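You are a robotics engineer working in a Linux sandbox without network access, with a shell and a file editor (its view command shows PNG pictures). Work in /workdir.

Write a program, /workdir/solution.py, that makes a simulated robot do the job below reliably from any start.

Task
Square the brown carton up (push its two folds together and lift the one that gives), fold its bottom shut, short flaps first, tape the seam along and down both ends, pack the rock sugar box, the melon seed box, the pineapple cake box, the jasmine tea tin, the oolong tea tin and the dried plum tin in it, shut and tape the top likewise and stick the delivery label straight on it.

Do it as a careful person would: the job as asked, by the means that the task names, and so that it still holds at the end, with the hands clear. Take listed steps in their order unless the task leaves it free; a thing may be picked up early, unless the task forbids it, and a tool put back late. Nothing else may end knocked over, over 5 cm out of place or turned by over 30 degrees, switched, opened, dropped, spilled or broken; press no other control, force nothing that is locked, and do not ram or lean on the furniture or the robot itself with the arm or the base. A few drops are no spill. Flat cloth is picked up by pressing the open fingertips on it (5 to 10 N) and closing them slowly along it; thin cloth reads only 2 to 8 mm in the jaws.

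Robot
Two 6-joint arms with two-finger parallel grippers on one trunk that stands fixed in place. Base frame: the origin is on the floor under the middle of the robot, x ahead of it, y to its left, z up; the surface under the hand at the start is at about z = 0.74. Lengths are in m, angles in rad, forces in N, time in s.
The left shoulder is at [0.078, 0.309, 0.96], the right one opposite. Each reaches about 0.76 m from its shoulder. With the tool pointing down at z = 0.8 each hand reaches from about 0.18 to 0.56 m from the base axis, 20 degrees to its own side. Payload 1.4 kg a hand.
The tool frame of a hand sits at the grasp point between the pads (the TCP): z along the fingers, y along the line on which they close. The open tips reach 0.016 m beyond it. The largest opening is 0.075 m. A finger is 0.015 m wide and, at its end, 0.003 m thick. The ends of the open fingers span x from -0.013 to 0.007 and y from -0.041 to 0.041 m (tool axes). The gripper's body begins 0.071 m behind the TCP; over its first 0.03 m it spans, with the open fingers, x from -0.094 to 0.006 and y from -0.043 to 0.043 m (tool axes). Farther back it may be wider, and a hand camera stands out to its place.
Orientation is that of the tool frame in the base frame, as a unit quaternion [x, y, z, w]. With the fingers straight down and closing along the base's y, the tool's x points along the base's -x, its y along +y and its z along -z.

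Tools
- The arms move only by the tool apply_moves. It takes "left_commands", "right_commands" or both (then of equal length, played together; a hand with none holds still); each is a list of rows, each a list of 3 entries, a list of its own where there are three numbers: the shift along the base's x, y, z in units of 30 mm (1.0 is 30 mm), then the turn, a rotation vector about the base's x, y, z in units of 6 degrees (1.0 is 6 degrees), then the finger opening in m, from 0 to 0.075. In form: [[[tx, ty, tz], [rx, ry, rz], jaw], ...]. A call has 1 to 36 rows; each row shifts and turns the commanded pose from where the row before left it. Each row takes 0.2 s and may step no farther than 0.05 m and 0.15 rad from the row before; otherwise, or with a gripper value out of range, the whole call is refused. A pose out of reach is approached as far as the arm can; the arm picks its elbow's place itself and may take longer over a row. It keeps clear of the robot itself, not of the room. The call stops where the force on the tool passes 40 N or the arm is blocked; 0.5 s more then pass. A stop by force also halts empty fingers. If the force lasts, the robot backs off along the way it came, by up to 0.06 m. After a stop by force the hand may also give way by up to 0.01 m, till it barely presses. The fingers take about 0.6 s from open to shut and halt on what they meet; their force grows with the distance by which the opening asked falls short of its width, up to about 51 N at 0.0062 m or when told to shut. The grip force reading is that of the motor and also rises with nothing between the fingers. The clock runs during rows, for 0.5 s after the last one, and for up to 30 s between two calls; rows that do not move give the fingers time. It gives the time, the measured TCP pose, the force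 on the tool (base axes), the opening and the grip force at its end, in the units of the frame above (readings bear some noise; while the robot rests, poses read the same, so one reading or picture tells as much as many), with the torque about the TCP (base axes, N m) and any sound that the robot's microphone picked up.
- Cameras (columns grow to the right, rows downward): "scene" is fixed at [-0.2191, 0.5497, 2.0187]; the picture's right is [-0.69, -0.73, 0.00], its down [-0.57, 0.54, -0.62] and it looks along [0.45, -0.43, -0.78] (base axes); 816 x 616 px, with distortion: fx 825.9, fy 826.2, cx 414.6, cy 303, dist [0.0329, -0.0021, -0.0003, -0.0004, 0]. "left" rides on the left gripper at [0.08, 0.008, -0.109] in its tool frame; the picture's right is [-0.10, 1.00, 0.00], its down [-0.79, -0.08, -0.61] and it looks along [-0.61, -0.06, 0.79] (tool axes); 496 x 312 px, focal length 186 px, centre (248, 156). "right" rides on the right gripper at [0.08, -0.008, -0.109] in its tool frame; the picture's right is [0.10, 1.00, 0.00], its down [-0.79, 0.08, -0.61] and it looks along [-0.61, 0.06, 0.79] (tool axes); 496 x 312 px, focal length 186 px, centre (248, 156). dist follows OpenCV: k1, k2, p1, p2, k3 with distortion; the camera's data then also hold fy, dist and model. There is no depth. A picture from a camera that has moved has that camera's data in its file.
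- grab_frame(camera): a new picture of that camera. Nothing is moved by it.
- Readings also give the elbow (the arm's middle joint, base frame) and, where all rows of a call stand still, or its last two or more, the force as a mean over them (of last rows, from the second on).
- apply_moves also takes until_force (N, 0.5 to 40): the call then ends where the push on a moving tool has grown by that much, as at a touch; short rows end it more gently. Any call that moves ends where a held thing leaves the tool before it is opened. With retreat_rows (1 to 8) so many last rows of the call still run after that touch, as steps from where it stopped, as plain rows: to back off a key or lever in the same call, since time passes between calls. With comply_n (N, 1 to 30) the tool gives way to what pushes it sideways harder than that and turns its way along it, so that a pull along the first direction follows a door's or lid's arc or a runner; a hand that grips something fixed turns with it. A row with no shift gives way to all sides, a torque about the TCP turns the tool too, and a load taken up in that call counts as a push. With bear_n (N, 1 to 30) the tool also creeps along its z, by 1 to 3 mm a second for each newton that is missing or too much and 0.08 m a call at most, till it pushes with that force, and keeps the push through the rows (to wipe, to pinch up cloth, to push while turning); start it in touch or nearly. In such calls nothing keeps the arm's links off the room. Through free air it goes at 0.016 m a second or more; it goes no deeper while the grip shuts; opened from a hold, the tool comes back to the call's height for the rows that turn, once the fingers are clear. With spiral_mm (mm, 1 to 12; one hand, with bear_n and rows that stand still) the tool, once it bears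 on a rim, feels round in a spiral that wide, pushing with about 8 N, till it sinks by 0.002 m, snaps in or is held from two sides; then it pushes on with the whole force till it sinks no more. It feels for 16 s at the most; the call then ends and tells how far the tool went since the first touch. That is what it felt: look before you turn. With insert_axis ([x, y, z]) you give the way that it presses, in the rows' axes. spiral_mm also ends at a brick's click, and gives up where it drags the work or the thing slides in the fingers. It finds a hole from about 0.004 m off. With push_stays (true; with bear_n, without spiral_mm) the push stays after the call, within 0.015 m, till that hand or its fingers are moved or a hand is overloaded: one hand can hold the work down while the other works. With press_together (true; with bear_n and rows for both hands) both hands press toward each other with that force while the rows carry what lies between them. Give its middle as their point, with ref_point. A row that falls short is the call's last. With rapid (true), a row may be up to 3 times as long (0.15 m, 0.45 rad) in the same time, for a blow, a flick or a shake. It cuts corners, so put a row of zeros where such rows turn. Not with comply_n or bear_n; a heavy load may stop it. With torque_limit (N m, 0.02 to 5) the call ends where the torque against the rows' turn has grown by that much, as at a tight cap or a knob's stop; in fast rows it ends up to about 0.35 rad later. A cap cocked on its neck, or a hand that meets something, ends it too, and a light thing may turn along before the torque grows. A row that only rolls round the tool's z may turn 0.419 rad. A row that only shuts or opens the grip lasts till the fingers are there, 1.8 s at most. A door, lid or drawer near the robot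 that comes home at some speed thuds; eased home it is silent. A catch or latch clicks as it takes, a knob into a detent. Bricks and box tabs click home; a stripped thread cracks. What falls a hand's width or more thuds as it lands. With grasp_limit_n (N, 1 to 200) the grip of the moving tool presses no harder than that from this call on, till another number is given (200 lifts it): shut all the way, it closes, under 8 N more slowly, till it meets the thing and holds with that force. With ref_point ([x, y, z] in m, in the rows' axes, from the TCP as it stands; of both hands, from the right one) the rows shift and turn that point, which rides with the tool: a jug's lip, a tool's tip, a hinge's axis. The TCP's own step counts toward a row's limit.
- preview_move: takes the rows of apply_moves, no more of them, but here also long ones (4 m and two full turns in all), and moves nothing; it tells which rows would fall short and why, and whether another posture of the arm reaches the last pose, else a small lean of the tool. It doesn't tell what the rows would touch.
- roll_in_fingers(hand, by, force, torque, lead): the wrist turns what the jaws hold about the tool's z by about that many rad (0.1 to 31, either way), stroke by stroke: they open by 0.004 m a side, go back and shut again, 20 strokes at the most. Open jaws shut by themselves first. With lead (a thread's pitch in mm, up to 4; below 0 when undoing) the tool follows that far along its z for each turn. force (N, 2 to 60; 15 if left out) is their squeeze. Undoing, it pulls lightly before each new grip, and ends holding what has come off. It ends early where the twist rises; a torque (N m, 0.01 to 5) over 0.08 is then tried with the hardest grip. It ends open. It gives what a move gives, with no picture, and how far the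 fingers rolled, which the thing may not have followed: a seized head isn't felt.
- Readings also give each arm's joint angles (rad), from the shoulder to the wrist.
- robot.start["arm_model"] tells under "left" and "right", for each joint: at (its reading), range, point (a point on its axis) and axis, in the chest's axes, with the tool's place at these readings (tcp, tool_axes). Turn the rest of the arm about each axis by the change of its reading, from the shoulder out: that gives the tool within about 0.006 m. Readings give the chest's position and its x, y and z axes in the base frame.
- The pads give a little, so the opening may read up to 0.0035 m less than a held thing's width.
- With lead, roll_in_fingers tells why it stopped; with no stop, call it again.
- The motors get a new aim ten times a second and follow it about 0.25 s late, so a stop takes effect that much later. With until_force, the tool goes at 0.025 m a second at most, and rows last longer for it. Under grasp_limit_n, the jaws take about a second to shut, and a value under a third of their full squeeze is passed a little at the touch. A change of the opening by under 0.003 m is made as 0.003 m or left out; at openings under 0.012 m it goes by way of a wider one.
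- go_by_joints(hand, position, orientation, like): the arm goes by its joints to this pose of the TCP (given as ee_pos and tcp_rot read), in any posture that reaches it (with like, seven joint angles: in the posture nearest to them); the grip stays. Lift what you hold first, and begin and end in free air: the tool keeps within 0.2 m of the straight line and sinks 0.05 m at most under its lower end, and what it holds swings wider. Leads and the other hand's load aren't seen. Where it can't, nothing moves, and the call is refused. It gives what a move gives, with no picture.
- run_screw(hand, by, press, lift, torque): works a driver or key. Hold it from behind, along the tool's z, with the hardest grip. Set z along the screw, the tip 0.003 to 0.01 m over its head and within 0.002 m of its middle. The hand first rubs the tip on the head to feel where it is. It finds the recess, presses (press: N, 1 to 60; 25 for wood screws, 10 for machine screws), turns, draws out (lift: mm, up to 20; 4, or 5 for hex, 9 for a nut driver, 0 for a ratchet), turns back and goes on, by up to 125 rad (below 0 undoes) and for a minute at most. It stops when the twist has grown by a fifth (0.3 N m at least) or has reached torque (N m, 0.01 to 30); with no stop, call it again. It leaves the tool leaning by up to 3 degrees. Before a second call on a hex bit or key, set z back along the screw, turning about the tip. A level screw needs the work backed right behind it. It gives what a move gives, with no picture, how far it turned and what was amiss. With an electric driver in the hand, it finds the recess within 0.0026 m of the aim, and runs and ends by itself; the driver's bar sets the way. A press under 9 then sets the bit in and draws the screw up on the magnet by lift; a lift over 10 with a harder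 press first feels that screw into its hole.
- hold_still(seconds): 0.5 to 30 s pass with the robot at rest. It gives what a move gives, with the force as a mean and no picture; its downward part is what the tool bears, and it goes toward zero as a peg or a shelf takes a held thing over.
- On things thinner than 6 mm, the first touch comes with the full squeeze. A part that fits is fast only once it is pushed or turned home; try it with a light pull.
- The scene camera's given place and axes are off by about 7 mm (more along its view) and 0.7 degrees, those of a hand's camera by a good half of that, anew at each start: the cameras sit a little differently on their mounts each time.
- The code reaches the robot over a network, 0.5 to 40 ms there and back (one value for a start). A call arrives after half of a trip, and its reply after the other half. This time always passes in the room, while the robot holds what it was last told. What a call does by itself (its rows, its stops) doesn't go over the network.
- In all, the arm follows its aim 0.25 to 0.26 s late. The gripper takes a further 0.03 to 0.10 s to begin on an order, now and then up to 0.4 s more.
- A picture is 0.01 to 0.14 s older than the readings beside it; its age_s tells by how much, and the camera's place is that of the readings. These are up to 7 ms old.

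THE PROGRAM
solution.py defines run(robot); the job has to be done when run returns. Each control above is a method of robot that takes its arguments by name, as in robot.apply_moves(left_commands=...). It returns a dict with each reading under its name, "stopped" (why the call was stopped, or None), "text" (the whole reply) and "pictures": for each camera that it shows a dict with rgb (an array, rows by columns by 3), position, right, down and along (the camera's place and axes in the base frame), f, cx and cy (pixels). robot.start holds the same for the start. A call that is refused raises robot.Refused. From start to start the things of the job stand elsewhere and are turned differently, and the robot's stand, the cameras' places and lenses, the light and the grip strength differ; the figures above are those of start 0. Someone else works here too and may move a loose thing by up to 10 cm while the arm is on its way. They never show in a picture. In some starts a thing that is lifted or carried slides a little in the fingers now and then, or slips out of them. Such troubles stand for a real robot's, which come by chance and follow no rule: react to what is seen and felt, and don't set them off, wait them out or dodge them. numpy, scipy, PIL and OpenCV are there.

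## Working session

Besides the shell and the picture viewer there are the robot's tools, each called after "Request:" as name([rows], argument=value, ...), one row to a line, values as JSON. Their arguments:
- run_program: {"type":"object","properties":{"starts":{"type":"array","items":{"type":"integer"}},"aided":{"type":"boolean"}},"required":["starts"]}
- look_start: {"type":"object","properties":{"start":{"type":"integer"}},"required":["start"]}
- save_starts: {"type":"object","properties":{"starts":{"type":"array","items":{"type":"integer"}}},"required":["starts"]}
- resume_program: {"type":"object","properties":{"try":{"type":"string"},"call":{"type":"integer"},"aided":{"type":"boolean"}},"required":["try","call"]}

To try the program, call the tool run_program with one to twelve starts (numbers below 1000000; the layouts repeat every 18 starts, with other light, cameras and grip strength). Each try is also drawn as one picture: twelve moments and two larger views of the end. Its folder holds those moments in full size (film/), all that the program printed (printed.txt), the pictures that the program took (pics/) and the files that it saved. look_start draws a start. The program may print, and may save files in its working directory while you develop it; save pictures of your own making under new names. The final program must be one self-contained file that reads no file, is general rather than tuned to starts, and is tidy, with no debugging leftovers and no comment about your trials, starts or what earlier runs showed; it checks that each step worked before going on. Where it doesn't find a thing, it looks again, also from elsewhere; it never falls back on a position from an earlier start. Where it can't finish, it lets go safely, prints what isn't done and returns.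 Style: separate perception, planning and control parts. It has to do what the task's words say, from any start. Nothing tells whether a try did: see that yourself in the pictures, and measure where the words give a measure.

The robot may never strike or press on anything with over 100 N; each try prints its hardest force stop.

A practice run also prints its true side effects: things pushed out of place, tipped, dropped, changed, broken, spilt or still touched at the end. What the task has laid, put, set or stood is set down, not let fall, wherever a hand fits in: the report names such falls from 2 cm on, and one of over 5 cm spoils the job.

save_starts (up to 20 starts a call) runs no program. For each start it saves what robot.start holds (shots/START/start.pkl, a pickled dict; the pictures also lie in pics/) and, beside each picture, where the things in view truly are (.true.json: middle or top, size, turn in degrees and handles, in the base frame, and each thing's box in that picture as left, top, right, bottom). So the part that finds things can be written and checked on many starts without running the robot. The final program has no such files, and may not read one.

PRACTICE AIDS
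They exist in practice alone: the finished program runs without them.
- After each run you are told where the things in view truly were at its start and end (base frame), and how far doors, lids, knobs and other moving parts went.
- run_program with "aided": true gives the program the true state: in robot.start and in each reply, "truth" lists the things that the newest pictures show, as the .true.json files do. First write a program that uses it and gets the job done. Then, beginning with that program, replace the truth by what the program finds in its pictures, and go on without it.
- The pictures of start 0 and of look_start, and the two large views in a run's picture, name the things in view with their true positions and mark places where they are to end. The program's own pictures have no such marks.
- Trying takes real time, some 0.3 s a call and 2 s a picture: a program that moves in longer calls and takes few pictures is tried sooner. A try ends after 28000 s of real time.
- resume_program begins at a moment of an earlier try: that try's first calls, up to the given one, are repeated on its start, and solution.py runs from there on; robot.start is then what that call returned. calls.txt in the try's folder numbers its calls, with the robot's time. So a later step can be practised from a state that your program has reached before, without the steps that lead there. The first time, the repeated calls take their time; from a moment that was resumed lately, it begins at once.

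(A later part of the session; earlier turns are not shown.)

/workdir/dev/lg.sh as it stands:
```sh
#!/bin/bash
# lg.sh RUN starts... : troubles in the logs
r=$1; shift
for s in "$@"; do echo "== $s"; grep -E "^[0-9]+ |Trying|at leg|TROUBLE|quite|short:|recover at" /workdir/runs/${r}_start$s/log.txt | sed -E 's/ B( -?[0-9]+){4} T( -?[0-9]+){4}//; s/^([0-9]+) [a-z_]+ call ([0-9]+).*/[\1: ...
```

Request:
run_program(starts=[79,80,81,82,83,84,85,86,87,88,89,90], aided=true)

```text
start 79: the program ran to its end; ended at 562 s after 266 calls; force stops 1, the hardest at 42 N; side effects: none; picture: runs/122_start79/film.png
truly, at the start (base frame, m): brown carton middle [0.395, -0.25, 0.742], turned -53.0 degrees; rock sugar box middle [0.37, -0.022, 0.758], turned -61.0 degrees; brown carton inside top [0.359, -0.277, 0.818], turned -53.0 degrees; melon seed box middle [0.412, 0.076, 0.759], turned 80.0 degrees; pineapple cake box middle [0.662, 0.066, 0.755], turned -30.0 degrees; jasmine tea tin middle [0.476, -0.026, 0.76], turned -159.0 degrees; oolong tea tin middle [0.632, -0.03, 0.76], turned 165.0 degrees; dried plum tin middle [0.524, 0.093, 0.757], turned -80.0 degrees; delivery label middle [0.644, -0.188, 0.815], turned -77.0 degrees; brown carton left bottom flap middle [0.306, -0.273, 0.748], turned to 0.0 degrees (shut 90.0, open 0.0); brown carton left wall middle [0.374, -0.222, 0.748], turned to 2.0 degrees (shut 90.0, open 0.0); brown carton front bottom flap middle [0.324, -0.304, 0.742], turned to 0.0 degrees (shut 90.0, open 0.0); brown carton left top flap middle [0.441, -0.171, 0.748], turned to 0.0 degrees (shut 90.0, open 0.0); brown carton front top flap middle [0.466, -0.197, 0.742], turned to 0.0 degrees (shut 90.0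, open 0.0); brown carton back bottom flap middle [0.414, -0.423, 0.751], turned to 0.0 degrees (shut 90.0, open 0.0); brown carton back wall middle [0.485, -0.37, 0.751], turned to 178.0 degrees (shut 90.0, open 0.0)
truly, at the end (base frame, m): brown carton middle [0.346, -0.016, 0.866], turned -98.0 degrees; rock sugar box middle [0.59, 0.128, 0.758], turned 0.0 degrees; brown carton inside top [0.422, -0.026, 0.911], turned -98.0 degrees; melon seed box middle [0.412, 0.116, 0.759], turned 84.0 degrees; pineapple cake box middle [0.662, 0.066, 0.755], turned -30.0 degrees; jasmine tea tin middle [0.335, 0.132, 0.76], turned 166.0 degrees; oolong tea tin middle [0.632, -0.03, 0.76], turned 165.0 degrees; dried plum tin middle [0.527, 0.097, 0.757], turned -79.0 degrees; delivery label middle [0.644, -0.188, 0.815], turned -77.0 degrees; brown carton left bottom flap middle [0.437, 0.087, 0.951], turned to 0.0 degrees (shut 90.0, open 0.0)
truly, parts that move: brown carton left bottom flap turns from 90 (shut) to 0 (open) degrees: 0 at the start, 0 to 0 on the way, 0 at the end; brown carton left wall turns from 90 (shut) to 0 (open) degrees: 2 at the start, 2 to 135 on the way, 91.2 at the end; brown carton front bottom flap turns from 90 (shut) to 0 (open) degrees: 0 at the start, -4.3 to 0.5 on the way, -0.9 at the end; brown carton left top flap turns from 90 (shut) to 0 (open) degrees: 0 at the start, 0 to 0.6 on the way, 0.6 at the end; brown carton front top flap turns from 90 (shut) to 0 (open) degrees: 0 at the start, -7.3 to 0 on the way, -7 at the end; brown carton back bottom flap turns from 90 (shut) to 0 (open) degrees: 0 at the start, 0 to 0 on the way, 0 at the end; brown carton back wall turns from 90 (shut) to 0 (open) degrees: 178 at the start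, 45 to 178 on the way, 88.8 at the end; brown carton back top flap turns from 90 (shut) to 0 (open) degrees: -0 at the start, -0 to 2.1 on the way, 1.2 at the end
TROUBLE in 3 there is no room to work on the carton | way_to_work:1612 < make_room:3004 < fold_short_flaps:3041 call 266 recovered at [189, 227, 245, 255]

start 80: the program ran to its end; ended at 1858 s after 920 calls; force stops 0; side effects: none; picture: runs/122_start80/film.png
truly, at the start (base frame, m): brown carton middle [0.462, -0.264, 0.742], turned -76.0 degrees; rock sugar box middle [0.32, 0.11, 0.758], turned 168.0 degrees; brown carton inside top [0.419, -0.275, 0.818], turned -76.0 degrees; melon seed box middle [0.404, 0.1, 0.759], turned 29.0 degrees; pineapple cake box middle [0.562, -0.067, 0.755], turned -32.0 degrees; jasmine tea tin middle [0.327, -0.097, 0.76], turned -25.0 degrees; oolong tea tin middle [0.43, -0.012, 0.76], turned 105.0 degrees; dried plum tin middle [0.616, 0.062, 0.757], turned 104.0 degrees; delivery label middle [0.667, -0.195, 0.815], turned -121.0 degrees; brown carton left bottom flap middle [0.371, -0.251, 0.748], turned to 0.0 degrees (shut 90.0, open 0.0); brown carton front bottom flap middle [0.376, -0.286, 0.742], turned to 0.0 degrees (shut 90.0, open 0.0); brown carton back bottom flap middle [0.413, -0.431, 0.751], turned to 0.0 degrees (shut 90.0, open 0.0); brown carton left wall middle [0.453, -0.23, 0.748], turned to 2.0 degrees (shut 90.0, open 0.0); brown carton back wall middle [0.499, -0.409, 0.751], turned to 178.0 degrees (shut 90.0, open 0.0); brown carton left top flap middle [0.536, -0.209, 0.748], turned to 0.0 degrees (shut 90.0, open 0.0); brown carton front top flap middle [0.548, -0.242, 0.742], turned to 0.0 degrees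 (shut 90.0, open 0.0)
truly, at the end (base frame, m): brown carton middle [0.458, -0.025, 0.792], turned -120.0 degrees; pineapple cake box middle [0.329, -0.034, 0.802], turned -41.0 degrees; delivery label middle [0.421, 0.006, 0.845], turned -29.0 degrees
truly, parts that move: brown carton left bottom flap turns from 90 (shut) to 0 (open) degrees: 0 at the start, 0 to 153.8 on the way, 89.7 at the end; brown carton front bottom flap turns from 90 (shut) to 0 (open) degrees: 0 at the start, -2.9 to 90.3 on the way, 90 at the end; brown carton back bottom flap turns from 90 (shut) to 0 (open) degrees: 0 at the start, 0 to 90.3 on the way, 90 at the end; brown carton left wall turns from 90 (shut) to 0 (open) degrees: 2 at the start, 2 to 135 on the way, 89.9 at the end; brown carton back wall turns from 90 (shut) to 0 (open) degrees: 178 at the start, 45 to 178 on the way, 90.1 at the end; brown carton left top flap turns from 90 (shut) to 0 (open) degrees: 0 at the start, -1.3 to 155.3 on the way, 92.9 at the end; brown carton front top flap turns from 90 (shut) to 0 (open) degrees: 0 at the start, -1 to 90 on the way, 90 at the end; brown carton back top flap turns from 90 (shut) to 0 (open) degrees: 0 at the start, -2.3 to 90.3 on the way, 89.9 at the end
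DONE recovered at [534, 678]

start 81: the program ran to its end; ended at 2240 s after 1103 calls; force stops 0; side effects: none; picture: runs/122_start81/film.png
truly, at the start (base frame, m): brown carton middle [0.438, -0.205, 0.742], turned -92.0 degrees; rock sugar box middle [0.369, 0.158, 0.758], turned 89.0 degrees; brown carton inside top [0.394, -0.203, 0.818], turned -92.0 degrees; melon seed box middle [0.369, -0.014, 0.759], turned 85.0 degrees; pineapple cake box middle [0.613, 0.055, 0.755], turned 53.0 degrees; jasmine tea tin middle [0.488, 0.055, 0.76], turned -156.0 degrees; oolong tea tin middle [0.712, -0.004, 0.76], turned -34.0 degrees; dried plum tin middle [0.511, -0.03, 0.757], turned -9.0 degrees; delivery label middle [0.653, -0.222, 0.815], turned -92.0 degrees; brown carton left bottom flap middle [0.355, -0.166, 0.748], turned to 0.0 degrees (shut 90.0, open 0.0); brown carton front bottom flap middle [0.349, -0.201, 0.742], turned to 0.0 degrees (shut 90.0, open 0.0); brown carton left wall middle [0.44, -0.169, 0.748], turned to 2.0 degrees (shut 90.0, open 0.0); brown carton back bottom flap middle [0.343, -0.351, 0.751], turned to 0.0 degrees (shut 90.0, open 0.0); brown carton back wall middle [0.432, -0.354, 0.751], turned to 178.0 degrees (shut 90.0, open 0.0); brown carton left top flap middle [0.524, -0.173, 0.748], turned to 0.0 degrees (shut 90.0, open 0.0); brown carton front top flap middle [0.527, -0.208, 0.742], turned to 0.0 degrees (shut 90.0, open 0.0)
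truly, at the end (base frame, m): brown carton middle [0.464, -0.024, 0.792], turned -117.0 degrees; delivery label middle [0.421, -0.005, 0.845], turned -26.0 degrees
truly, parts that move: brown carton left bottom flap turns from 90 (shut) to 0 (open) degrees: 0 at the start, 0 to 155.7 on the way, 90.2 at the end; brown carton front bottom flap turns from 90 (shut) to 0 (open) degrees: 0 at the start, -2.3 to 90.4 on the way, 90 at the end; brown carton left wall turns from 90 (shut) to 0 (open) degrees: 2 at the start, 2 to 116 on the way, 88.9 at the end; brown carton back bottom flap turns from 90 (shut) to 0 (open) degrees: 0 at the start, -1.5 to 90.3 on the way, 90 at the end; brown carton back wall turns from 90 (shut) to 0 (open) degrees: 178 at the start, 45 to 178 on the way, 91.1 at the end; brown carton left top flap turns from 90 (shut) to 0 (open) degrees: 0 at the start, -1 to 153.4 on the way, 91.7 at the end; brown carton front top flap turns from 90 (shut) to 0 (open) degrees: 0 at the start, -1.4 to 90.3 on the way, 90.2 at the end; brown carton back top flap turns from 90 (shut) to 0 (open) degrees: 0 at the start, -2.6 to 90.3 on the way, 89.9 at the end
DONE recovered at [522, 547, 621, 641, 659, 681, 699, 724, 749, 775]

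start 82: the program ran to its end; ended at 927 s after 377 calls; force stops 0; side effects: none; picture: runs/122_start82/film.png
truly, at the start (base frame, m): brown carton middle [0.299, -0.045, 0.742], turned -90.0 degrees; rock sugar box middle [0.21, 0.305, 0.758], turned -28.0 degrees; brown carton inside top [0.254, -0.045, 0.818], turned -90.0 degrees; melon seed box middle [0.551, 0.267, 0.759], turned 110.0 degrees; pineapple cake box middle [0.225, 0.179, 0.755], turned -103.0 degrees; jasmine tea tin middle [0.527, 0.153, 0.76], turned -40.0 degrees; oolong tea tin middle [0.426, 0.13, 0.76], turned -121.0 degrees; dried plum tin middle [0.421, 0.281, 0.757], turned 50.0 degrees; delivery label middle [0.529, 0.01, 0.815], turned -90.0 degrees; brown carton left wall middle [0.299, -0.01, 0.748], turned to 2.0 degrees (shut 90.0, open 0.0); brown carton front top flap middle [0.388, -0.045, 0.742], turned to 0.0 degrees (shut 90.0, open 0.0); brown carton left top flap middle [0.384, -0.01, 0.748], turned to 0.0 degrees (shut 90.0, open 0.0); brown carton back wall middle [0.299, -0.195, 0.751], turned to 178.0 degrees (shut 90.0, open 0.0); brown carton back top flap middle [0.388, -0.195, 0.751], turned to 0.0 degrees (shut 90.0, open 0.0); brown carton front bottom flap middle [0.21, -0.045, 0.742], turned to 0.0 degrees (shut 90.0, open 0.0); brown carton left bottom flap middle [0.214, -0.01, 0.748], turned to 0.0 degrees (shut 90.0, open 0.0)
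truly, at the end (base frame, m): brown carton middle [0.375, -0.193, 0.866], turned -43.0 degrees; rock sugar box middle [0.21, 0.305, 0.758], turned -28.0 degrees; brown carton inside top [0.427, -0.137, 0.911], turned -43.0 degrees; melon seed box middle [0.551, 0.267, 0.759], turned 110.0 degrees; pineapple cake box middle [0.225, 0.179, 0.755], turned -103.0 degrees; jasmine tea tin middle [0.527, 0.153, 0.76], turned -40.0 degrees; oolong tea tin middle [0.426, 0.13, 0.76], turned -121.0 degrees; dried plum tin middle [0.421, 0.281, 0.757], turned 50.0 degrees; delivery label middle [0.529, 0.01, 0.815], turned -90.0 degrees; long post middle [0.319, -0.671, 0.827], turned 90.0 degrees; long post middle [0.369, -0.671, 0.827], turned 90.0 degrees; copper valve needle middle [0.269, -0.719, 0.805], turned 90.0 degrees; long post middle [0.419, -0.671, 0.827], turned 86.0 degrees; short post middle [0.319, -0.719, 0.791], turned 90.0 degrees; brown carton front bottom flap middle [0.401, -0.165, 0.917], turned to 90.3 degrees (shut 90.0, open 0.0); short post middle [0.369, -0.719, 0.791], turned 90.0 degrees
truly, parts that move: brown carton left wall turns from 90 (shut) to 0 (open) degrees: 2 at the start, 2 to 135 on the way, 89.8 at the end; brown carton front top flap turns from 90 (shut) to 0 (open) degrees: 0 at the start, -1.8 to 1 on the way, 0.6 at the end; brown carton left top flap turns from 90 (shut) to 0 (open) degrees: 0 at the start, 0 to 0 on the way, 0 at the end; brown carton back wall turns from 90 (shut) to 0 (open) degrees: 178 at the start, 45 to 178 on the way, 90.2 at the end; brown carton back top flap turns from 90 (shut) to 0 (open) degrees: 0 at the start, 0 to 0.7 on the way, 0.7 at the end; brown carton front bottom flap turns from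 90 (shut) to 0 (open) degrees: 0 at the start, -2.3 to 90.4 on the way, 90.3 at the end; brown carton left bottom flap turns from 90 (shut) to 0 (open) degrees: 0 at the start, 0 to 159.2 on the way, 95.5 at the end; brown carton back bottom flap turns from 90 (shut) to 0 (open) degrees: 0 at the start, -1.5 to 90.4 on the way, 90.3 at the end
TROUBLE in 4 the gun is not to be seen | find:2767 < put_gun_home:3073 < tape:3129 call 377 recovered at [284, 317, 337, 357]

start 83: the program ran to its end; ended at 1834 s after 861 calls; force stops 0; side effects: none; picture: runs/122_start83/film.png
truly, at the start (base frame, m): brown carton middle [0.386, -0.183, 0.742], turned -104.0 degrees; rock sugar box middle [0.285, 0.217, 0.758], turned 1.0 degrees; brown carton inside top [0.343, -0.172, 0.818], turned -104.0 degrees; melon seed box middle [0.474, 0.027, 0.759], turned 14.0 degrees; pineapple cake box middle [0.512, 0.194, 0.755], turned -158.0 degrees; jasmine tea tin middle [0.353, 0.089, 0.76], turned 28.0 degrees; oolong tea tin middle [0.66, 0.014, 0.76], turned -2.0 degrees; dried plum tin middle [0.558, 0.087, 0.757], turned -28.0 degrees; delivery label middle [0.579, -0.09, 0.815], turned -90.0 degrees; brown carton left bottom flap middle [0.312, -0.128, 0.748], turned to 0.0 degrees (shut 90.0, open 0.0); brown carton front bottom flap middle [0.3, -0.161, 0.742], turned to 0.0 degrees (shut 90.0, open 0.0); brown carton left wall middle [0.395, -0.149, 0.748], turned to 2.0 degrees (shut 90.0, open 0.0); brown carton back bottom flap middle [0.264, -0.307, 0.751], turned to 0.0 degrees (shut 90.0, open 0.0); brown carton left top flap middle [0.477, -0.169, 0.748], turned to 0.0 degrees (shut 90.0, open 0.0); brown carton front top flap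 middle [0.472, -0.204, 0.742], turned to 0.0 degrees (shut 90.0, open 0.0); brown carton back wall middle [0.35, -0.328, 0.751], turned to 178.0 degrees (shut 90.0, open 0.0)
truly, at the end (base frame, m): brown carton middle [0.567, 0.082, 0.792], turned -118.0 degrees; delivery label middle [0.471, 0.131, 0.845], turned -29.0 degrees; red tape gun middle [0.374, -0.549, 0.769], turned 16.0 degrees
truly, parts that move: brown carton left bottom flap turns from 90 (shut) to 0 (open) degrees: 0 at the start, 0 to 156.9 on the way, 90.8 at the end; brown carton front bottom flap turns from 90 (shut) to 0 (open) degrees: 0 at the start, -2.4 to 90.3 on the way, 90 at the end; brown carton left wall turns from 90 (shut) to 0 (open) degrees: 2 at the start, 2 to 135 on the way, 89.5 at the end; brown carton back bottom flap turns from 90 (shut) to 0 (open) degrees: 0 at the start, -0.1 to 90.3 on the way, 90 at the end; brown carton left top flap turns from 90 (shut) to 0 (open) degrees: 0 at the start, -0.9 to 153.8 on the way, 91.9 at the end; brown carton front top flap turns from 90 (shut) to 0 (open) degrees: 0 at the start, -0.8 to 90.3 on the way, 90.1 at the end; brown carton back wall turns from 90 (shut) to 0 (open) degrees: 178 at the start, 45 to 178 on the way, 90.5 at the end; brown carton back top flap turns from 90 (shut) to 0 (open) degrees: 0 at the start, -1.8 to 90.3 on the way, 89.9 at the end
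DONE recovered at []

start 84: the program ran to its end; ended at 2232 s after 1068 calls; force stops 1, the hardest at 40 N; side effects: none; picture: runs/122_start84/film.png
truly, at the start (base frame, m): rock sugar box middle [0.392, 0.276, 0.758], turned 57.0 degrees; brown carton inside top [0.455, -0.052, 0.818], turned -85.0 degrees; melon seed box middle [0.502, 0.233, 0.759], turned 36.0 degrees; pineapple cake box middle [0.499, 0.132, 0.755], turned -41.0 degrees; jasmine tea tin middle [0.632, 0.176, 0.76], turned -52.0 degrees; oolong tea tin middle [0.77, 0.181, 0.76], turned 44.0 degrees; dried plum tin middle [0.687, 0.261, 0.757], turned -84.0 degrees; delivery label middle [0.74, 0.023, 0.815], turned -88.0 degrees; brown carton left bottom flap middle [0.412, -0.02, 0.748], turned to 0.0 degrees (shut 90.0, open 0.0); brown carton front bottom flap middle [0.411, -0.055, 0.742], turned to 0.0 degrees (shut 90.0, open 0.0); brown carton back bottom flap middle [0.423, -0.205, 0.751], turned to 0.0 degrees (shut 90.0, open 0.0); brown carton left wall middle [0.497, -0.013, 0.748], turned to 2.0 degrees (shut 90.0, open 0.0); brown carton back wall middle [0.512, -0.198, 0.751], turned to 178.0 degrees (shut 90.0, open 0.0); brown carton left top flap middle [0.582, -0.006, 0.748], turned to 0.0 degrees (shut 90.0, open 0.0); brown carton front top flap middle [0.588, -0.041, 0.742], turned to 0.0 degrees (shut 90.0, open 0.0); brown carton back top flap middle [0.6, -0.191, 0.751], turned to 0.0 degrees (shut 90.0, open 0.0)
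truly, at the end (base frame, m): brown carton middle [0.509, -0.025, 0.792], turned -116.0 degrees; delivery label middle [0.185, 0.121, 0.045], turned 135.0 degrees
truly, parts that move: brown carton left bottom flap turns from 90 (shut) to 0 (open) degrees: 0 at the start, 0 to 148.1 on the way, 89.7 at the end; brown carton front bottom flap turns from 90 (shut) to 0 (open) degrees: 0 at the start, -0.5 to 90.3 on the way, 90 at the end; brown carton back bottom flap turns from 90 (shut) to 0 (open) degrees: 0 at the start, -0.3 to 90.3 on the way, 90 at the end; brown carton left wall turns from 90 (shut) to 0 (open) degrees: 2 at the start, 2 to 135 on the way, 90.5 at the end; brown carton back wall turns from 90 (shut) to 0 (open) degrees: 178 at the start, 45 to 178 on the way, 89.5 at the end; brown carton left top flap turns from 90 (shut) to 0 (open) degrees: 0 at the start, 0 to 153.8 on the way, 92 at the end; brown carton front top flap turns from 90 (shut) to 0 (open) degrees: 0 at the start, -1.9 to 90.3 on the way, 90.1 at the end; brown carton back top flap turns from 90 (shut) to 0 (open) degrees: 0 at the start, -1.9 to 90.2 on the way, 90 at the end
TROUBLE in 10 the label is not to be seen on the carton | see_label:3226 < stick_label:3233 call 1068 recovered at [808, 955, 1002, 1024, 1046]

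start 85: the program ran to its end; ended at 1267 s after 517 calls; force stops 1, the hardest at 41 N; side effects: none; picture: runs/122_start85/film.png
truly, at the start (base frame, m): brown carton middle [0.419, -0.168, 0.742], turned -73.0 degrees; rock sugar box middle [0.283, 0.184, 0.758], turned 61.0 degrees; brown carton inside top [0.376, -0.181, 0.818], turned -73.0 degrees; melon seed box middle [0.382, 0.164, 0.759], turned 44.0 degrees; pineapple cake box middle [0.508, 0.206, 0.755], turned -53.0 degrees; jasmine tea tin middle [0.289, 0.022, 0.76], turned -49.0 degrees; oolong tea tin middle [0.515, 0.065, 0.76], turned 126.0 degrees; dried plum tin middle [0.636, 0.137, 0.757], turned 70.0 degrees; delivery label middle [0.672, -0.091, 0.815], turned -119.0 degrees; brown carton left bottom flap middle [0.328, -0.159, 0.748], turned to 0.0 degrees (shut 90.0, open 0.0); brown carton front bottom flap middle [0.334, -0.194, 0.742], turned to 0.0 degrees (shut 90.0, open 0.0); brown carton left wall middle [0.409, -0.135, 0.748], turned to 2.0 degrees (shut 90.0, open 0.0); brown carton back bottom flap middle [0.377, -0.337, 0.751], turned to 0.0 degrees (shut 90.0, open 0.0); brown carton left top flap middle [0.49, -0.11, 0.748], turned to 0.0 degrees (shut 90.0, open 0.0); brown carton front top flap middle [0.504, -0.143, 0.742], turned to 0.0 degrees (shut 90.0, open 0.0); brown carton back wall middle [0.462, -0.312, 0.751], turned to 178.0 degrees (shut 90.0, open 0.0)
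truly, at the end (base frame, m): brown carton middle [0.383, -0.19, 0.866], turned -45.0 degrees; rock sugar box middle [0.283, 0.184, 0.758], turned 61.0 degrees; brown carton inside top [0.437, -0.135, 0.911], turned -45.0 degrees; melon seed box middle [0.382, 0.164, 0.759], turned 44.0 degrees; pineapple cake box middle [0.508, 0.206, 0.755], turned -53.0 degrees; jasmine tea tin middle [0.43, 0.223, 0.76], turned 1.0 degrees; oolong tea tin middle [0.515, 0.065, 0.76], turned 126.0 degrees; dried plum tin middle [0.636, 0.137, 0.757], turned 70.0 degrees; delivery label middle [0.672, -0.091, 0.815], turned -119.0 degrees; brown carton front bottom flap middle [0.41, -0.163, 0.917], turned to 90.3 degrees (shut 90.0, open 0.0); brown carton front top flap middle [0.38, -0.192, 0.778], turned to -5.0 degrees (shut 90.0, open 0.0); brown carton right bottom flap middle [0.489, -0.187, 0.913], turned to 90.0 degrees (shut 90.0, open 0.0); brown carton right wall middle [0.516, -0.214, 0.866], turned to 90.0 degrees (shut 90.0, open 0.0); brown carton left bottom flap middle [0.385, -0.083, 0.912], turned to 92.0 degrees (shut 90.0, open 0.0); brown carton back bottom flap middle [0.464, -0.108, 0.917], turned to 90.3 degrees (shut 90.0, open 0.0); brown carton left wall middle [0.358, -0.056, 0.866], turned to 90.0 degrees (shut 90.0, open 0.0)
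truly, parts that move: brown carton left bottom flap turns from 90 (shut) to 0 (open) degrees: 0 at the start, 0 to 153.5 on the way, 92 at the end; brown carton front bottom flap turns from 90 (shut) to 0 (open) degrees: 0 at the start, -3.1 to 90.3 on the way, 90.3 at the end; brown carton left wall turns from 90 (shut) to 0 (open) degrees: 2 at the start, 2 to 135 on the way, 90 at the end; brown carton back bottom flap turns from 90 (shut) to 0 (open) degrees: 0 at the start, 0 to 90.3 on the way, 90.3 at the end; brown carton left top flap turns from 90 (shut) to 0 (open) degrees: 0 at the start, 0 to 0 on the way, 0 at the end; brown carton front top flap turns from 90 (shut) to 0 (open) degrees: 0 at the start, -7.7 to 0.6 on the way, -5 at the end; brown carton back wall turns from 90 (shut) to 0 (open) degrees: 178 at the start, 45 to 178 on the way, 90 at the end; brown carton back top flap turns from 90 (shut) to 0 (open) degrees: 0 at the start, 0 to 0 on the way, 0 at the end
TROUBLE in 4 the gun is not to be seen | find:2767 < put_gun_home:3073 < tape:3129 call 517 recovered at [167, 319, 393, 437, 477]

start 86: the program ran to its end; ended at 1785 s after 810 calls; force stops 0; side effects: none; picture: runs/122_start86/film.png
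truly, at the start (base frame, m): brown carton middle [0.352, -0.226, 0.742], turned -92.0 degrees; rock sugar box middle [0.257, 0.132, 0.758], turned 43.0 degrees; brown carton inside top [0.308, -0.225, 0.818], turned -92.0 degrees; melon seed box middle [0.364, 0.091, 0.759], turned -55.0 degrees; pineapple cake box middle [0.57, 0.122, 0.755], turned -83.0 degrees; jasmine tea tin middle [0.325, -0.048, 0.76], turned 120.0 degrees; oolong tea tin middle [0.435, 0.001, 0.76], turned 0.0 degrees; dried plum tin middle [0.481, 0.082, 0.757], turned 122.0 degrees; delivery label middle [0.587, -0.086, 0.815], turned -90.0 degrees; brown carton left wall middle [0.354, -0.191, 0.748], turned to 2.0 degrees (shut 90.0, open 0.0); brown carton left bottom flap middle [0.269, -0.188, 0.748], turned to 0.0 degrees (shut 90.0, open 0.0); brown carton front bottom flap middle [0.264, -0.223, 0.742], turned to 0.0 degrees (shut 90.0, open 0.0); brown carton back wall middle [0.347, -0.376, 0.751], turned to 178.0 degrees (shut 90.0, open 0.0); brown carton back bottom flap middle [0.258, -0.373, 0.751], turned to 0.0 degrees (shut 90.0, open 0.0); brown carton left top flap middle [0.439, -0.194, 0.748], turned to 0.0 degrees (shut 90.0, open 0.0); brown carton front top flap middle [0.441, -0.23, 0.742], turned to 0.0 degrees (shut 90.0, open 0.0)
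truly, at the end (base frame, m): brown carton middle [0.597, 0.07, 0.792], turned -118.0 degrees; brown carton inside top [0.529, 0.107, 0.748], turned -118.0 degrees; melon seed box middle [0.553, 0.082, 0.764], turned 152.0 degrees; pineapple cake box middle [0.467, 0.062, 0.802], turned 140.0 degrees; jasmine tea tin middle [0.464, 0.064, 0.767], turned -143.0 degrees; oolong tea tin middle [0.525, 0.027, 0.767], turned -81.0 degrees; dried plum tin middle [0.525, 0.033, 0.804], turned 11.0 degrees; delivery label middle [0.499, 0.119, 0.845], turned -29.0 degrees; red tape gun middle [0.363, -0.547, 0.769], turned 15.0 degrees
truly, parts that move: brown carton left wall turns from 90 (shut) to 0 (open) degrees: 2 at the start, 2 to 95.2 on the way, 89.9 at the end; brown carton left bottom flap turns from 90 (shut) to 0 (open) degrees: 0 at the start, 0 to 158.5 on the way, 91.7 at the end; brown carton front bottom flap turns from 90 (shut) to 0 (open) degrees: 0 at the start, -2.5 to 90.3 on the way, 90 at the end; brown carton back wall turns from 90 (shut) to 0 (open) degrees: 178 at the start, 45 to 178 on the way, 90.1 at the end; brown carton back bottom flap turns from 90 (shut) to 0 (open) degrees: 0 at the start, 0 to 90.2 on the way, 90 at the end; brown carton left top flap turns from 90 (shut) to 0 (open) degrees: 0 at the start, -1.5 to 152.9 on the way, 91.4 at the end; brown carton front top flap turns from 90 (shut) to 0 (open) degrees: 0 at the start, -0.9 to 90.3 on the way, 90.1 at the end; brown carton back top flap turns from 90 (shut) to 0 (open) degrees: 0 at the start, -2.2 to 90.3 on the way, 89.9 at the end
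DONE recovered at []

start 87: the program ran to its end; ended at 1861 s after 848 calls; force stops 0; side effects: none; picture: runs/122_start87/film.png
truly, at the start (base frame, m): brown carton middle [0.382, -0.215, 0.742], turned -75.0 degrees; rock sugar box middle [0.395, 0.12, 0.758], turned -60.0 degrees; brown carton inside top [0.339, -0.226, 0.818], turned -75.0 degrees; melon seed box middle [0.454, -0.004, 0.759], turned 178.0 degrees; pineapple cake box middle [0.618, 0.006, 0.755], turned 69.0 degrees; jasmine tea tin middle [0.359, 0.032, 0.76], turned 62.0 degrees; oolong tea tin middle [0.622, 0.103, 0.76], turned 25.0 degrees; dried plum tin middle [0.531, 0.14, 0.757], turned 54.0 degrees; delivery label middle [0.617, -0.142, 0.815], turned -89.0 degrees; brown carton front bottom flap middle [0.296, -0.237, 0.742], turned to 0.0 degrees (shut 90.0, open 0.0); brown carton left bottom flap middle [0.291, -0.202, 0.748], turned to 0.0 degrees (shut 90.0, open 0.0); brown carton left wall middle [0.373, -0.181, 0.748], turned to 2.0 degrees (shut 90.0, open 0.0); brown carton back bottom flap middle [0.334, -0.382, 0.751], turned to 0.0 degrees (shut 90.0, open 0.0); brown carton back wall middle [0.42, -0.36, 0.751], turned to 178.0 degrees (shut 90.0, open 0.0); brown carton front top flap middle [0.468, -0.192, 0.742], turned to 0.0 degrees (shut 90.0, open 0.0); brown carton left top flap middle [0.456, -0.159, 0.748], turned to 0.0 degrees (shut 90.0, open 0.0)
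truly, at the end (base frame, m): brown carton middle [0.434, -0.005, 0.792], turned -118.0 degrees; delivery label middle [0.391, 0.019, 0.845], turned -27.0 degrees
truly, parts that move: brown carton front bottom flap turns from 90 (shut) to 0 (open) degrees: 0 at the start, -2.4 to 90.4 on the way, 90 at the end; brown carton left bottom flap turns from 90 (shut) to 0 (open) degrees: 0 at the start, 0 to 156.3 on the way, 90.4 at the end; brown carton left wall turns from 90 (shut) to 0 (open) degrees: 2 at the start, 2 to 135 on the way, 89.9 at the end; brown carton back bottom flap turns from 90 (shut) to 0 (open) degrees: 0 at the start, 0 to 90.3 on the way, 90 at the end; brown carton back wall turns from 90 (shut) to 0 (open) degrees: 178 at the start, 45 to 178 on the way, 90.1 at the end; brown carton front top flap turns from 90 (shut) to 0 (open) degrees: 0 at the start, -0.6 to 90.3 on the way, 90.1 at the end; brown carton left top flap turns from 90 (shut) to 0 (open) degrees: 0 at the start, -1.4 to 151.4 on the way, 90.4 at the end; brown carton back top flap turns from 90 (shut) to 0 (open) degrees: 0 at the start, -2.5 to 90.3 on the way, 89.9 at the end
DONE recovered at []

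start 88: the program ran to its end; ended at 2488 s after 1163 calls; force stops 0; side effects: none; picture: runs/122_start88/film.png
truly, at the start (base frame, m): brown carton middle [0.444, -0.235, 0.742], turned -83.0 degrees; rock sugar box middle [0.477, 0.015, 0.758], turned 127.0 degrees; brown carton inside top [0.4, -0.241, 0.818], turned -83.0 degrees; melon seed box middle [0.41, -0.072, 0.759], turned -105.0 degrees; pineapple cake box middle [0.575, 0.01, 0.755], turned 156.0 degrees; jasmine tea tin middle [0.295, -0.06, 0.76], turned -51.0 degrees; oolong tea tin middle [0.276, 0.056, 0.76], turned -64.0 degrees; dried plum tin middle [0.65, -0.098, 0.757], turned -105.0 degrees; delivery label middle [0.628, -0.212, 0.815], turned -98.0 degrees; brown carton left bottom flap middle [0.356, -0.21, 0.748], turned to 0.0 degrees (shut 90.0, open 0.0); brown carton front bottom flap middle [0.356, -0.246, 0.742], turned to 0.0 degrees (shut 90.0, open 0.0); brown carton left wall middle [0.44, -0.201, 0.748], turned to 2.0 degrees (shut 90.0, open 0.0); brown carton back bottom flap middle [0.374, -0.395, 0.751], turned to 0.0 degrees (shut 90.0, open 0.0); brown carton back wall middle [0.462, -0.384, 0.751], turned to 178.0 degrees (shut 90.0, open 0.0); brown carton left top flap middle [0.525, -0.191, 0.748], turned to 0.0 degrees (shut 90.0, open 0.0); brown carton front top flap middle [0.533, -0.225, 0.742], turned to 0.0 degrees (shut 90.0, open 0.0)
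truly, at the end (base frame, m): brown carton middle [0.452, -0.021, 0.792], turned -119.0 degrees; delivery label middle [0.422, 0.0, 0.845], turned -30.0 degrees
truly, parts that move: brown carton left bottom flap turns from 90 (shut) to 0 (open) degrees: 0 at the start, 0 to 157.6 on the way, 91.4 at the end; brown carton front bottom flap turns from 90 (shut) to 0 (open) degrees: 0 at the start, -2.5 to 90.4 on the way, 90 at the end; brown carton left wall turns from 90 (shut) to 0 (open) degrees: 2 at the start, 2 to 135 on the way, 89.2 at the end; brown carton back bottom flap turns from 90 (shut) to 0 (open) degrees: 0 at the start, -0.1 to 90.4 on the way, 90 at the end; brown carton back wall turns from 90 (shut) to 0 (open) degrees: 178 at the start, 45 to 178 on the way, 90.8 at the end; brown carton left top flap turns from 90 (shut) to 0 (open) degrees: 0 at the start, -0.4 to 151.4 on the way, 90.2 at the end; brown carton front top flap turns from 90 (shut) to 0 (open) degrees: 0 at the start, -0.7 to 90.3 on the way, 90.2 at the end; brown carton back top flap turns from 90 (shut) to 0 (open) degrees: 0 at the start, -2.3 to 90.3 on the way, 89.8 at the end
DONE recovered at [840, 898, 971]

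start 89: the program ran to its end; ended at 1820 s after 888 calls; force stops 0; side effects: none; picture: runs/122_start89/film.png
truly, at the start (base frame, m): brown carton middle [0.437, -0.151, 0.742], turned -93.0 degrees; rock sugar box middle [0.574, 0.239, 0.758], turned 177.0 degrees; brown carton inside top [0.392, -0.149, 0.818], turned -93.0 degrees; melon seed box middle [0.525, 0.013, 0.759], turned 143.0 degrees; pineapple cake box middle [0.418, 0.005, 0.755], turned 82.0 degrees; jasmine tea tin middle [0.275, 0.031, 0.76], turned 61.0 degrees; oolong tea tin middle [0.649, 0.185, 0.76], turned 34.0 degrees; dried plum tin middle [0.502, 0.15, 0.757], turned 132.0 degrees; delivery label middle [0.629, -0.04, 0.815], turned -90.0 degrees; brown carton front bottom flap middle [0.348, -0.147, 0.742], turned to 0.0 degrees (shut 90.0, open 0.0); brown carton left bottom flap middle [0.354, -0.112, 0.748], turned to 0.0 degrees (shut 90.0, open 0.0); brown carton back bottom flap middle [0.341, -0.297, 0.751], turned to 0.0 degrees (shut 90.0, open 0.0); brown carton left wall middle [0.438, -0.116, 0.748], turned to 2.0 degrees (shut 90.0, open 0.0); brown carton back wall middle [0.43, -0.301, 0.751], turned to 178.0 degrees (shut 90.0, open 0.0); brown carton front top flap middle [0.526, -0.155, 0.742], turned to 0.0 degrees (shut 90.0, open 0.0); brown carton left top flap middle [0.523, -0.12, 0.748], turned to 0.0 degrees (shut 90.0, open 0.0)
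truly, at the end (base frame, m): brown carton middle [0.42, 0.059, 0.792], turned -110.0 degrees; delivery label middle [0.375, 0.078, 0.845], turned -20.0 degrees; red tape gun middle [0.431, -0.502, 0.769], turned 6.0 degrees; brown carton left top flap middle [0.373, 0.154, 0.839], turned to 90.9 degrees (shut 90.0, open 0.0); brown carton left wall middle [0.387, 0.19, 0.792], turned to 89.9 degrees (shut 90.0, open 0.0); brown carton back top flap middle [0.312, 0.099, 0.843], turned to 89.9 degrees (shut 90.0, open 0.0)
truly, parts that move: brown carton front bottom flap turns from 90 (shut) to 0 (open) degrees: 0 at the start, -2.6 to 90.4 on the way, 90 at the end; brown carton left bottom flap turns from 90 (shut) to 0 (open) degrees: 0 at the start, 0 to 153.2 on the way, 89.7 at the end; brown carton back bottom flap turns from 90 (shut) to 0 (open) degrees: 0 at the start, 0 to 90.4 on the way, 90 at the end; brown carton left wall turns from 90 (shut) to 0 (open) degrees: 2 at the start, 2 to 135 on the way, 89.9 at the end; brown carton back wall turns from 90 (shut) to 0 (open) degrees: 178 at the start, 45 to 178 on the way, 90.1 at the end; brown carton front top flap turns from 90 (shut) to 0 (open) degrees: 0 at the start, -0.4 to 90.3 on the way, 90.2 at the end; brown carton left top flap turns from 90 (shut) to 0 (open) degrees: 0 at the start, -1.5 to 152.1 on the way, 90.9 at the end; brown carton back top flap turns from 90 (shut) to 0 (open) degrees: 0 at the start, -2.2 to 90.3 on the way, 89.9 at the end
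DONE recovered at [636]

start 90: the program ran to its end; ended at 1823 s after 860 calls; force stops 0; side effects: none; picture: runs/122_start90/film.png
truly, at the start (base frame, m): brown carton middle [0.411, -0.158, 0.742], turned -86.0 degrees; rock sugar box middle [0.603, 0.145, 0.758], turned 8.0 degrees; brown carton inside top [0.366, -0.162, 0.818], turned -86.0 degrees; melon seed box middle [0.45, 0.15, 0.759], turned 157.0 degrees; pineapple cake box middle [0.66, -0.007, 0.755], turned -118.0 degrees; jasmine tea tin middle [0.34, 0.171, 0.76], turned -101.0 degrees; oolong tea tin middle [0.47, 0.046, 0.76], turned 104.0 degrees; dried plum tin middle [0.544, 0.015, 0.757], turned -81.0 degrees; delivery label middle [0.629, -0.14, 0.815], turned -90.0 degrees; brown carton left bottom flap middle [0.324, -0.13, 0.748], turned to 0.0 degrees (shut 90.0, open 0.0); brown carton front bottom flap middle [0.322, -0.165, 0.742], turned to 0.0 degrees (shut 90.0, open 0.0); brown carton left wall middle [0.408, -0.123, 0.748], turned to 2.0 degrees (shut 90.0, open 0.0); brown carton back bottom flap middle [0.333, -0.314, 0.751], turned to 0.0 degrees (shut 90.0, open 0.0); brown carton left top flap middle [0.493, -0.117, 0.748], turned to 0.0 degrees (shut 90.0, open 0.0); brown carton back wall middle [0.422, -0.308, 0.751], turned to 178.0 degrees (shut 90.0, open 0.0); brown carton front top flap middle [0.5, -0.152, 0.742], turned to 0.0 degrees (shut 90.0, open 0.0)
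truly, at the end (base frame, m): brown carton middle [0.453, 0.006, 0.792], turned -117.0 degrees; delivery label middle [0.41, 0.023, 0.845], turned -27.0 degrees
truly, parts that move: brown carton left bottom flap turns from 90 (shut) to 0 (open) degrees: 0 at the start, 0 to 159.7 on the way, 92.8 at the end; brown carton front bottom flap turns from 90 (shut) to 0 (open) degrees: 0 at the start, -2.5 to 90.3 on the way, 90 at the end; brown carton left wall turns from 90 (shut) to 0 (open) degrees: 2 at the start, 2 to 135 on the way, 89.8 at the end; brown carton back bottom flap turns from 90 (shut) to 0 (open) degrees: 0 at the start, 0 to 90.3 on the way, 90 at the end; brown carton left top flap turns from 90 (shut) to 0 (open) degrees: 0 at the start, -1.5 to 149.3 on the way, 89.8 at the end; brown carton back wall turns from 90 (shut) to 0 (open) degrees: 178 at the start, 45 to 178 on the way, 90.2 at the end; brown carton front top flap turns from 90 (shut) to 0 (open) degrees: 0 at the start, -0.9 to 90.2 on the way, 90.1 at the end; brown carton back top flap turns from 90 (shut) to 0 (open) degrees: 0 at the start, -2 to 90.3 on the way, 89.9 at the end
DONE recovered at []
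```

```bash
cd /workdir; dev/lg.sh 122 79 80 81 82 84 85 88 89
```

```text
== 79
[0:67] [1:165] [2:179]  at leg 8 of 13 [342 -88 866] y-98 t90 sh80 [-21. -43. 57.] 0.0 stopped in row 21 (right hand): the force on the tool passed its limit at 42 N (the readings are from after the stop). (rec 189)  at leg 8 of 13 [351 -73 866] y-99 t90 sh113 [ 22. -23. 33.] 0.0 the right hand is not where it should be. (rec 227) there is no room to work on the carton. (rec 245) (rec 255) TROUBLE in 3 there is no room to work on the carton | way_to_work:1612 < make_room:3004 < fold_short_flaps:3041 call 266 
== 80
[0:67] [1:173] [2:189] [3:235] [4:374] [5:415]  at leg 0 of 5 [ 425 -123 792] y-13 t90 sh90 [ 2. 130. 8.] 0.0394 stopped in row 10 (right hand): the held thing left the tool. (rec 534) [6:643] the right flap has sprung back. (rec 678) [7:727] [8:847] [9:863] [10:916] [11:920] 
== 81
[0:67] [1:133] [2:148] [3:202] [4:329] [5:369]  at leg 1 of 2 [ 422 -124 792] y-12 t90 sh88 [ 8. 0. 30.] 0.0718 the right hand is not where it should be. (rec 522)  at leg 1 of 2 [ 422 -124 792] y-12 t90 sh88 [13. 2. 55.] 0.0718 stopped in row 1 (right hand): the arm was blocked (upper arm on something outside). (rec 547)  at leg 1 of 2 [ 422 -124 792] y-12 t90 sh88 [ 7. 5. 39.] 0.0714 (rec 621)  at leg 1 of 2 [ 422 -124 792] y-12 t90 sh88 [ 8. 5. 34.] 0.0745 (rec 641)  at leg 0 of 2 [ 422 -124 792] y-12 t90 sh88 [14. 6. 56.] 0.0745 (rec 659)  at leg 1 of 2 [ 422 -124 792] y-12 t90 sh88 [ 8. 3. 33.] 0.0745 (rec 681)  at leg 1 of 2 [ 422 -124 792] y-12 t90 sh88 [ 9. 2. 34.] 0.0745 (rec 699)  at leg 1 of 2 [ 422 -124 792] y-12 t90 sh88 [ 6. 2. 35.] 0.0745 (rec 724)  at leg 1 of 2 [ 422 -124 792] y-12 t90 sh88 [ 4. 4. 16.] 0.0745 (rec 749)  at leg 1 of 2 [ 422 -124 792] y-12 t90 sh88 [ 4. 0. 15.] 0.0745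 (rec 775) [6:828] [7:883] [8:1009] [9:1029] [10:1096] [11:1103] 
== 82
[0:64] [1:107] [2:154] [3:194]  at leg 0 of 3 [ 375 -193 866] y-43 t90 sh90 [ 35. -26. 176.] 0.0 stopped in row 34 (right hand): the held thing left the tool. (rec 284) the gun is not to be seen. (rec 317) (rec 337) (rec 357) TROUBLE in 4 the gun is not to be seen | find:2767 < put_gun_home:3073 < tape:3129 call 377 
== 84
[0:62] [1:104] [2:119] [3:164] [4:302] [5:345] [6:635] [7:691]  short: ['left hand out of reach, approached as far as the arm can: row 18 (row 18: the arm would meet the other arm; short by 0.008 m and 0.017 rad)']  at leg 11 of 17 [513 -86 792] y-51 t90 sh91 [-5. 5. -4.] 0.0 a pose is out of reach. (rec 808)  short: ['right hand out of reach, approached as far as the arm can: row 2 (row 2: the arm would meet the other arm; short by 0.01 m and 0.0 rad)'] [8:910] [9:927]  at leg 3 of 5 [509 -25 792] y-116 t90 sh91 [3. 1. 9.] 0.0 stopped in row 3 (right hand): the force on the tool passed its limit at 40 N (the readings are from after the stop). (rec 955) the label is not to be seen on the carton. (rec 1002) (rec 1024) (rec 1046) TROUBLE in 10 the label is not to be seen on the carton | see_label:3226 < stick_label:3233 call 1068 
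== 85
[0:67] [1:128] [2:154]  at leg 8 of 13 [ 345 -118 866] y-83 t90 sh79 [ 1. -43. 61.] 0.0 stopped in row 24 (right hand): the force on the tool passed its limit at 41 N (the readings are from after the stop). (rec 167) [3:230]  at leg 0 of 17 [ 383 -188 866] y-45 t90 sh90 [-107. -255. -231.] 0.0 stopped in row 5 (right hand): the held thing left the tool. (rec 319)  at leg 0 of 3 [ 383 -190 866] y-45 t90 sh90 [13. -2. 24.] 0.0 stopped in row 3 (right hand): the held thing left the tool. (rec 393) the gun is not to be seen. (rec 437) (rec 477) TROUBLE in 4 the gun is not to be seen | find:2767 < put_gun_home:3073 < tape:3129 call 517 
== 88
[0:67] [1:187] [2:213] [3:257] [4:377] [5:421] [6:678] [7:734]  at leg 6 of 17 [ 501 -118 792] y-55 t90 sh89 [ 17. -44. -33.] 0.0218 the right hand is not where it should be. (rec 840)  at leg 6 of 17 [ 500 -118 792] y-55 t90 sh89 [ 16. -45. -36.] 0.0218 (rec 898)  at leg 6 of 17 [ 498 -118 792] y-56 t90 sh89 [ 18. -45. -32.] 0.0218 (rec 971) [8:1073] [9:1092] [10:1159] [11:1163] 
== 89
[0:67] [1:146] [2:173] [3:214] [4:346] [5:388] [6:601] the right flap has sprung back. (rec 636) [7:682] [8:806] [9:820] [10:884] [11:888] 
```

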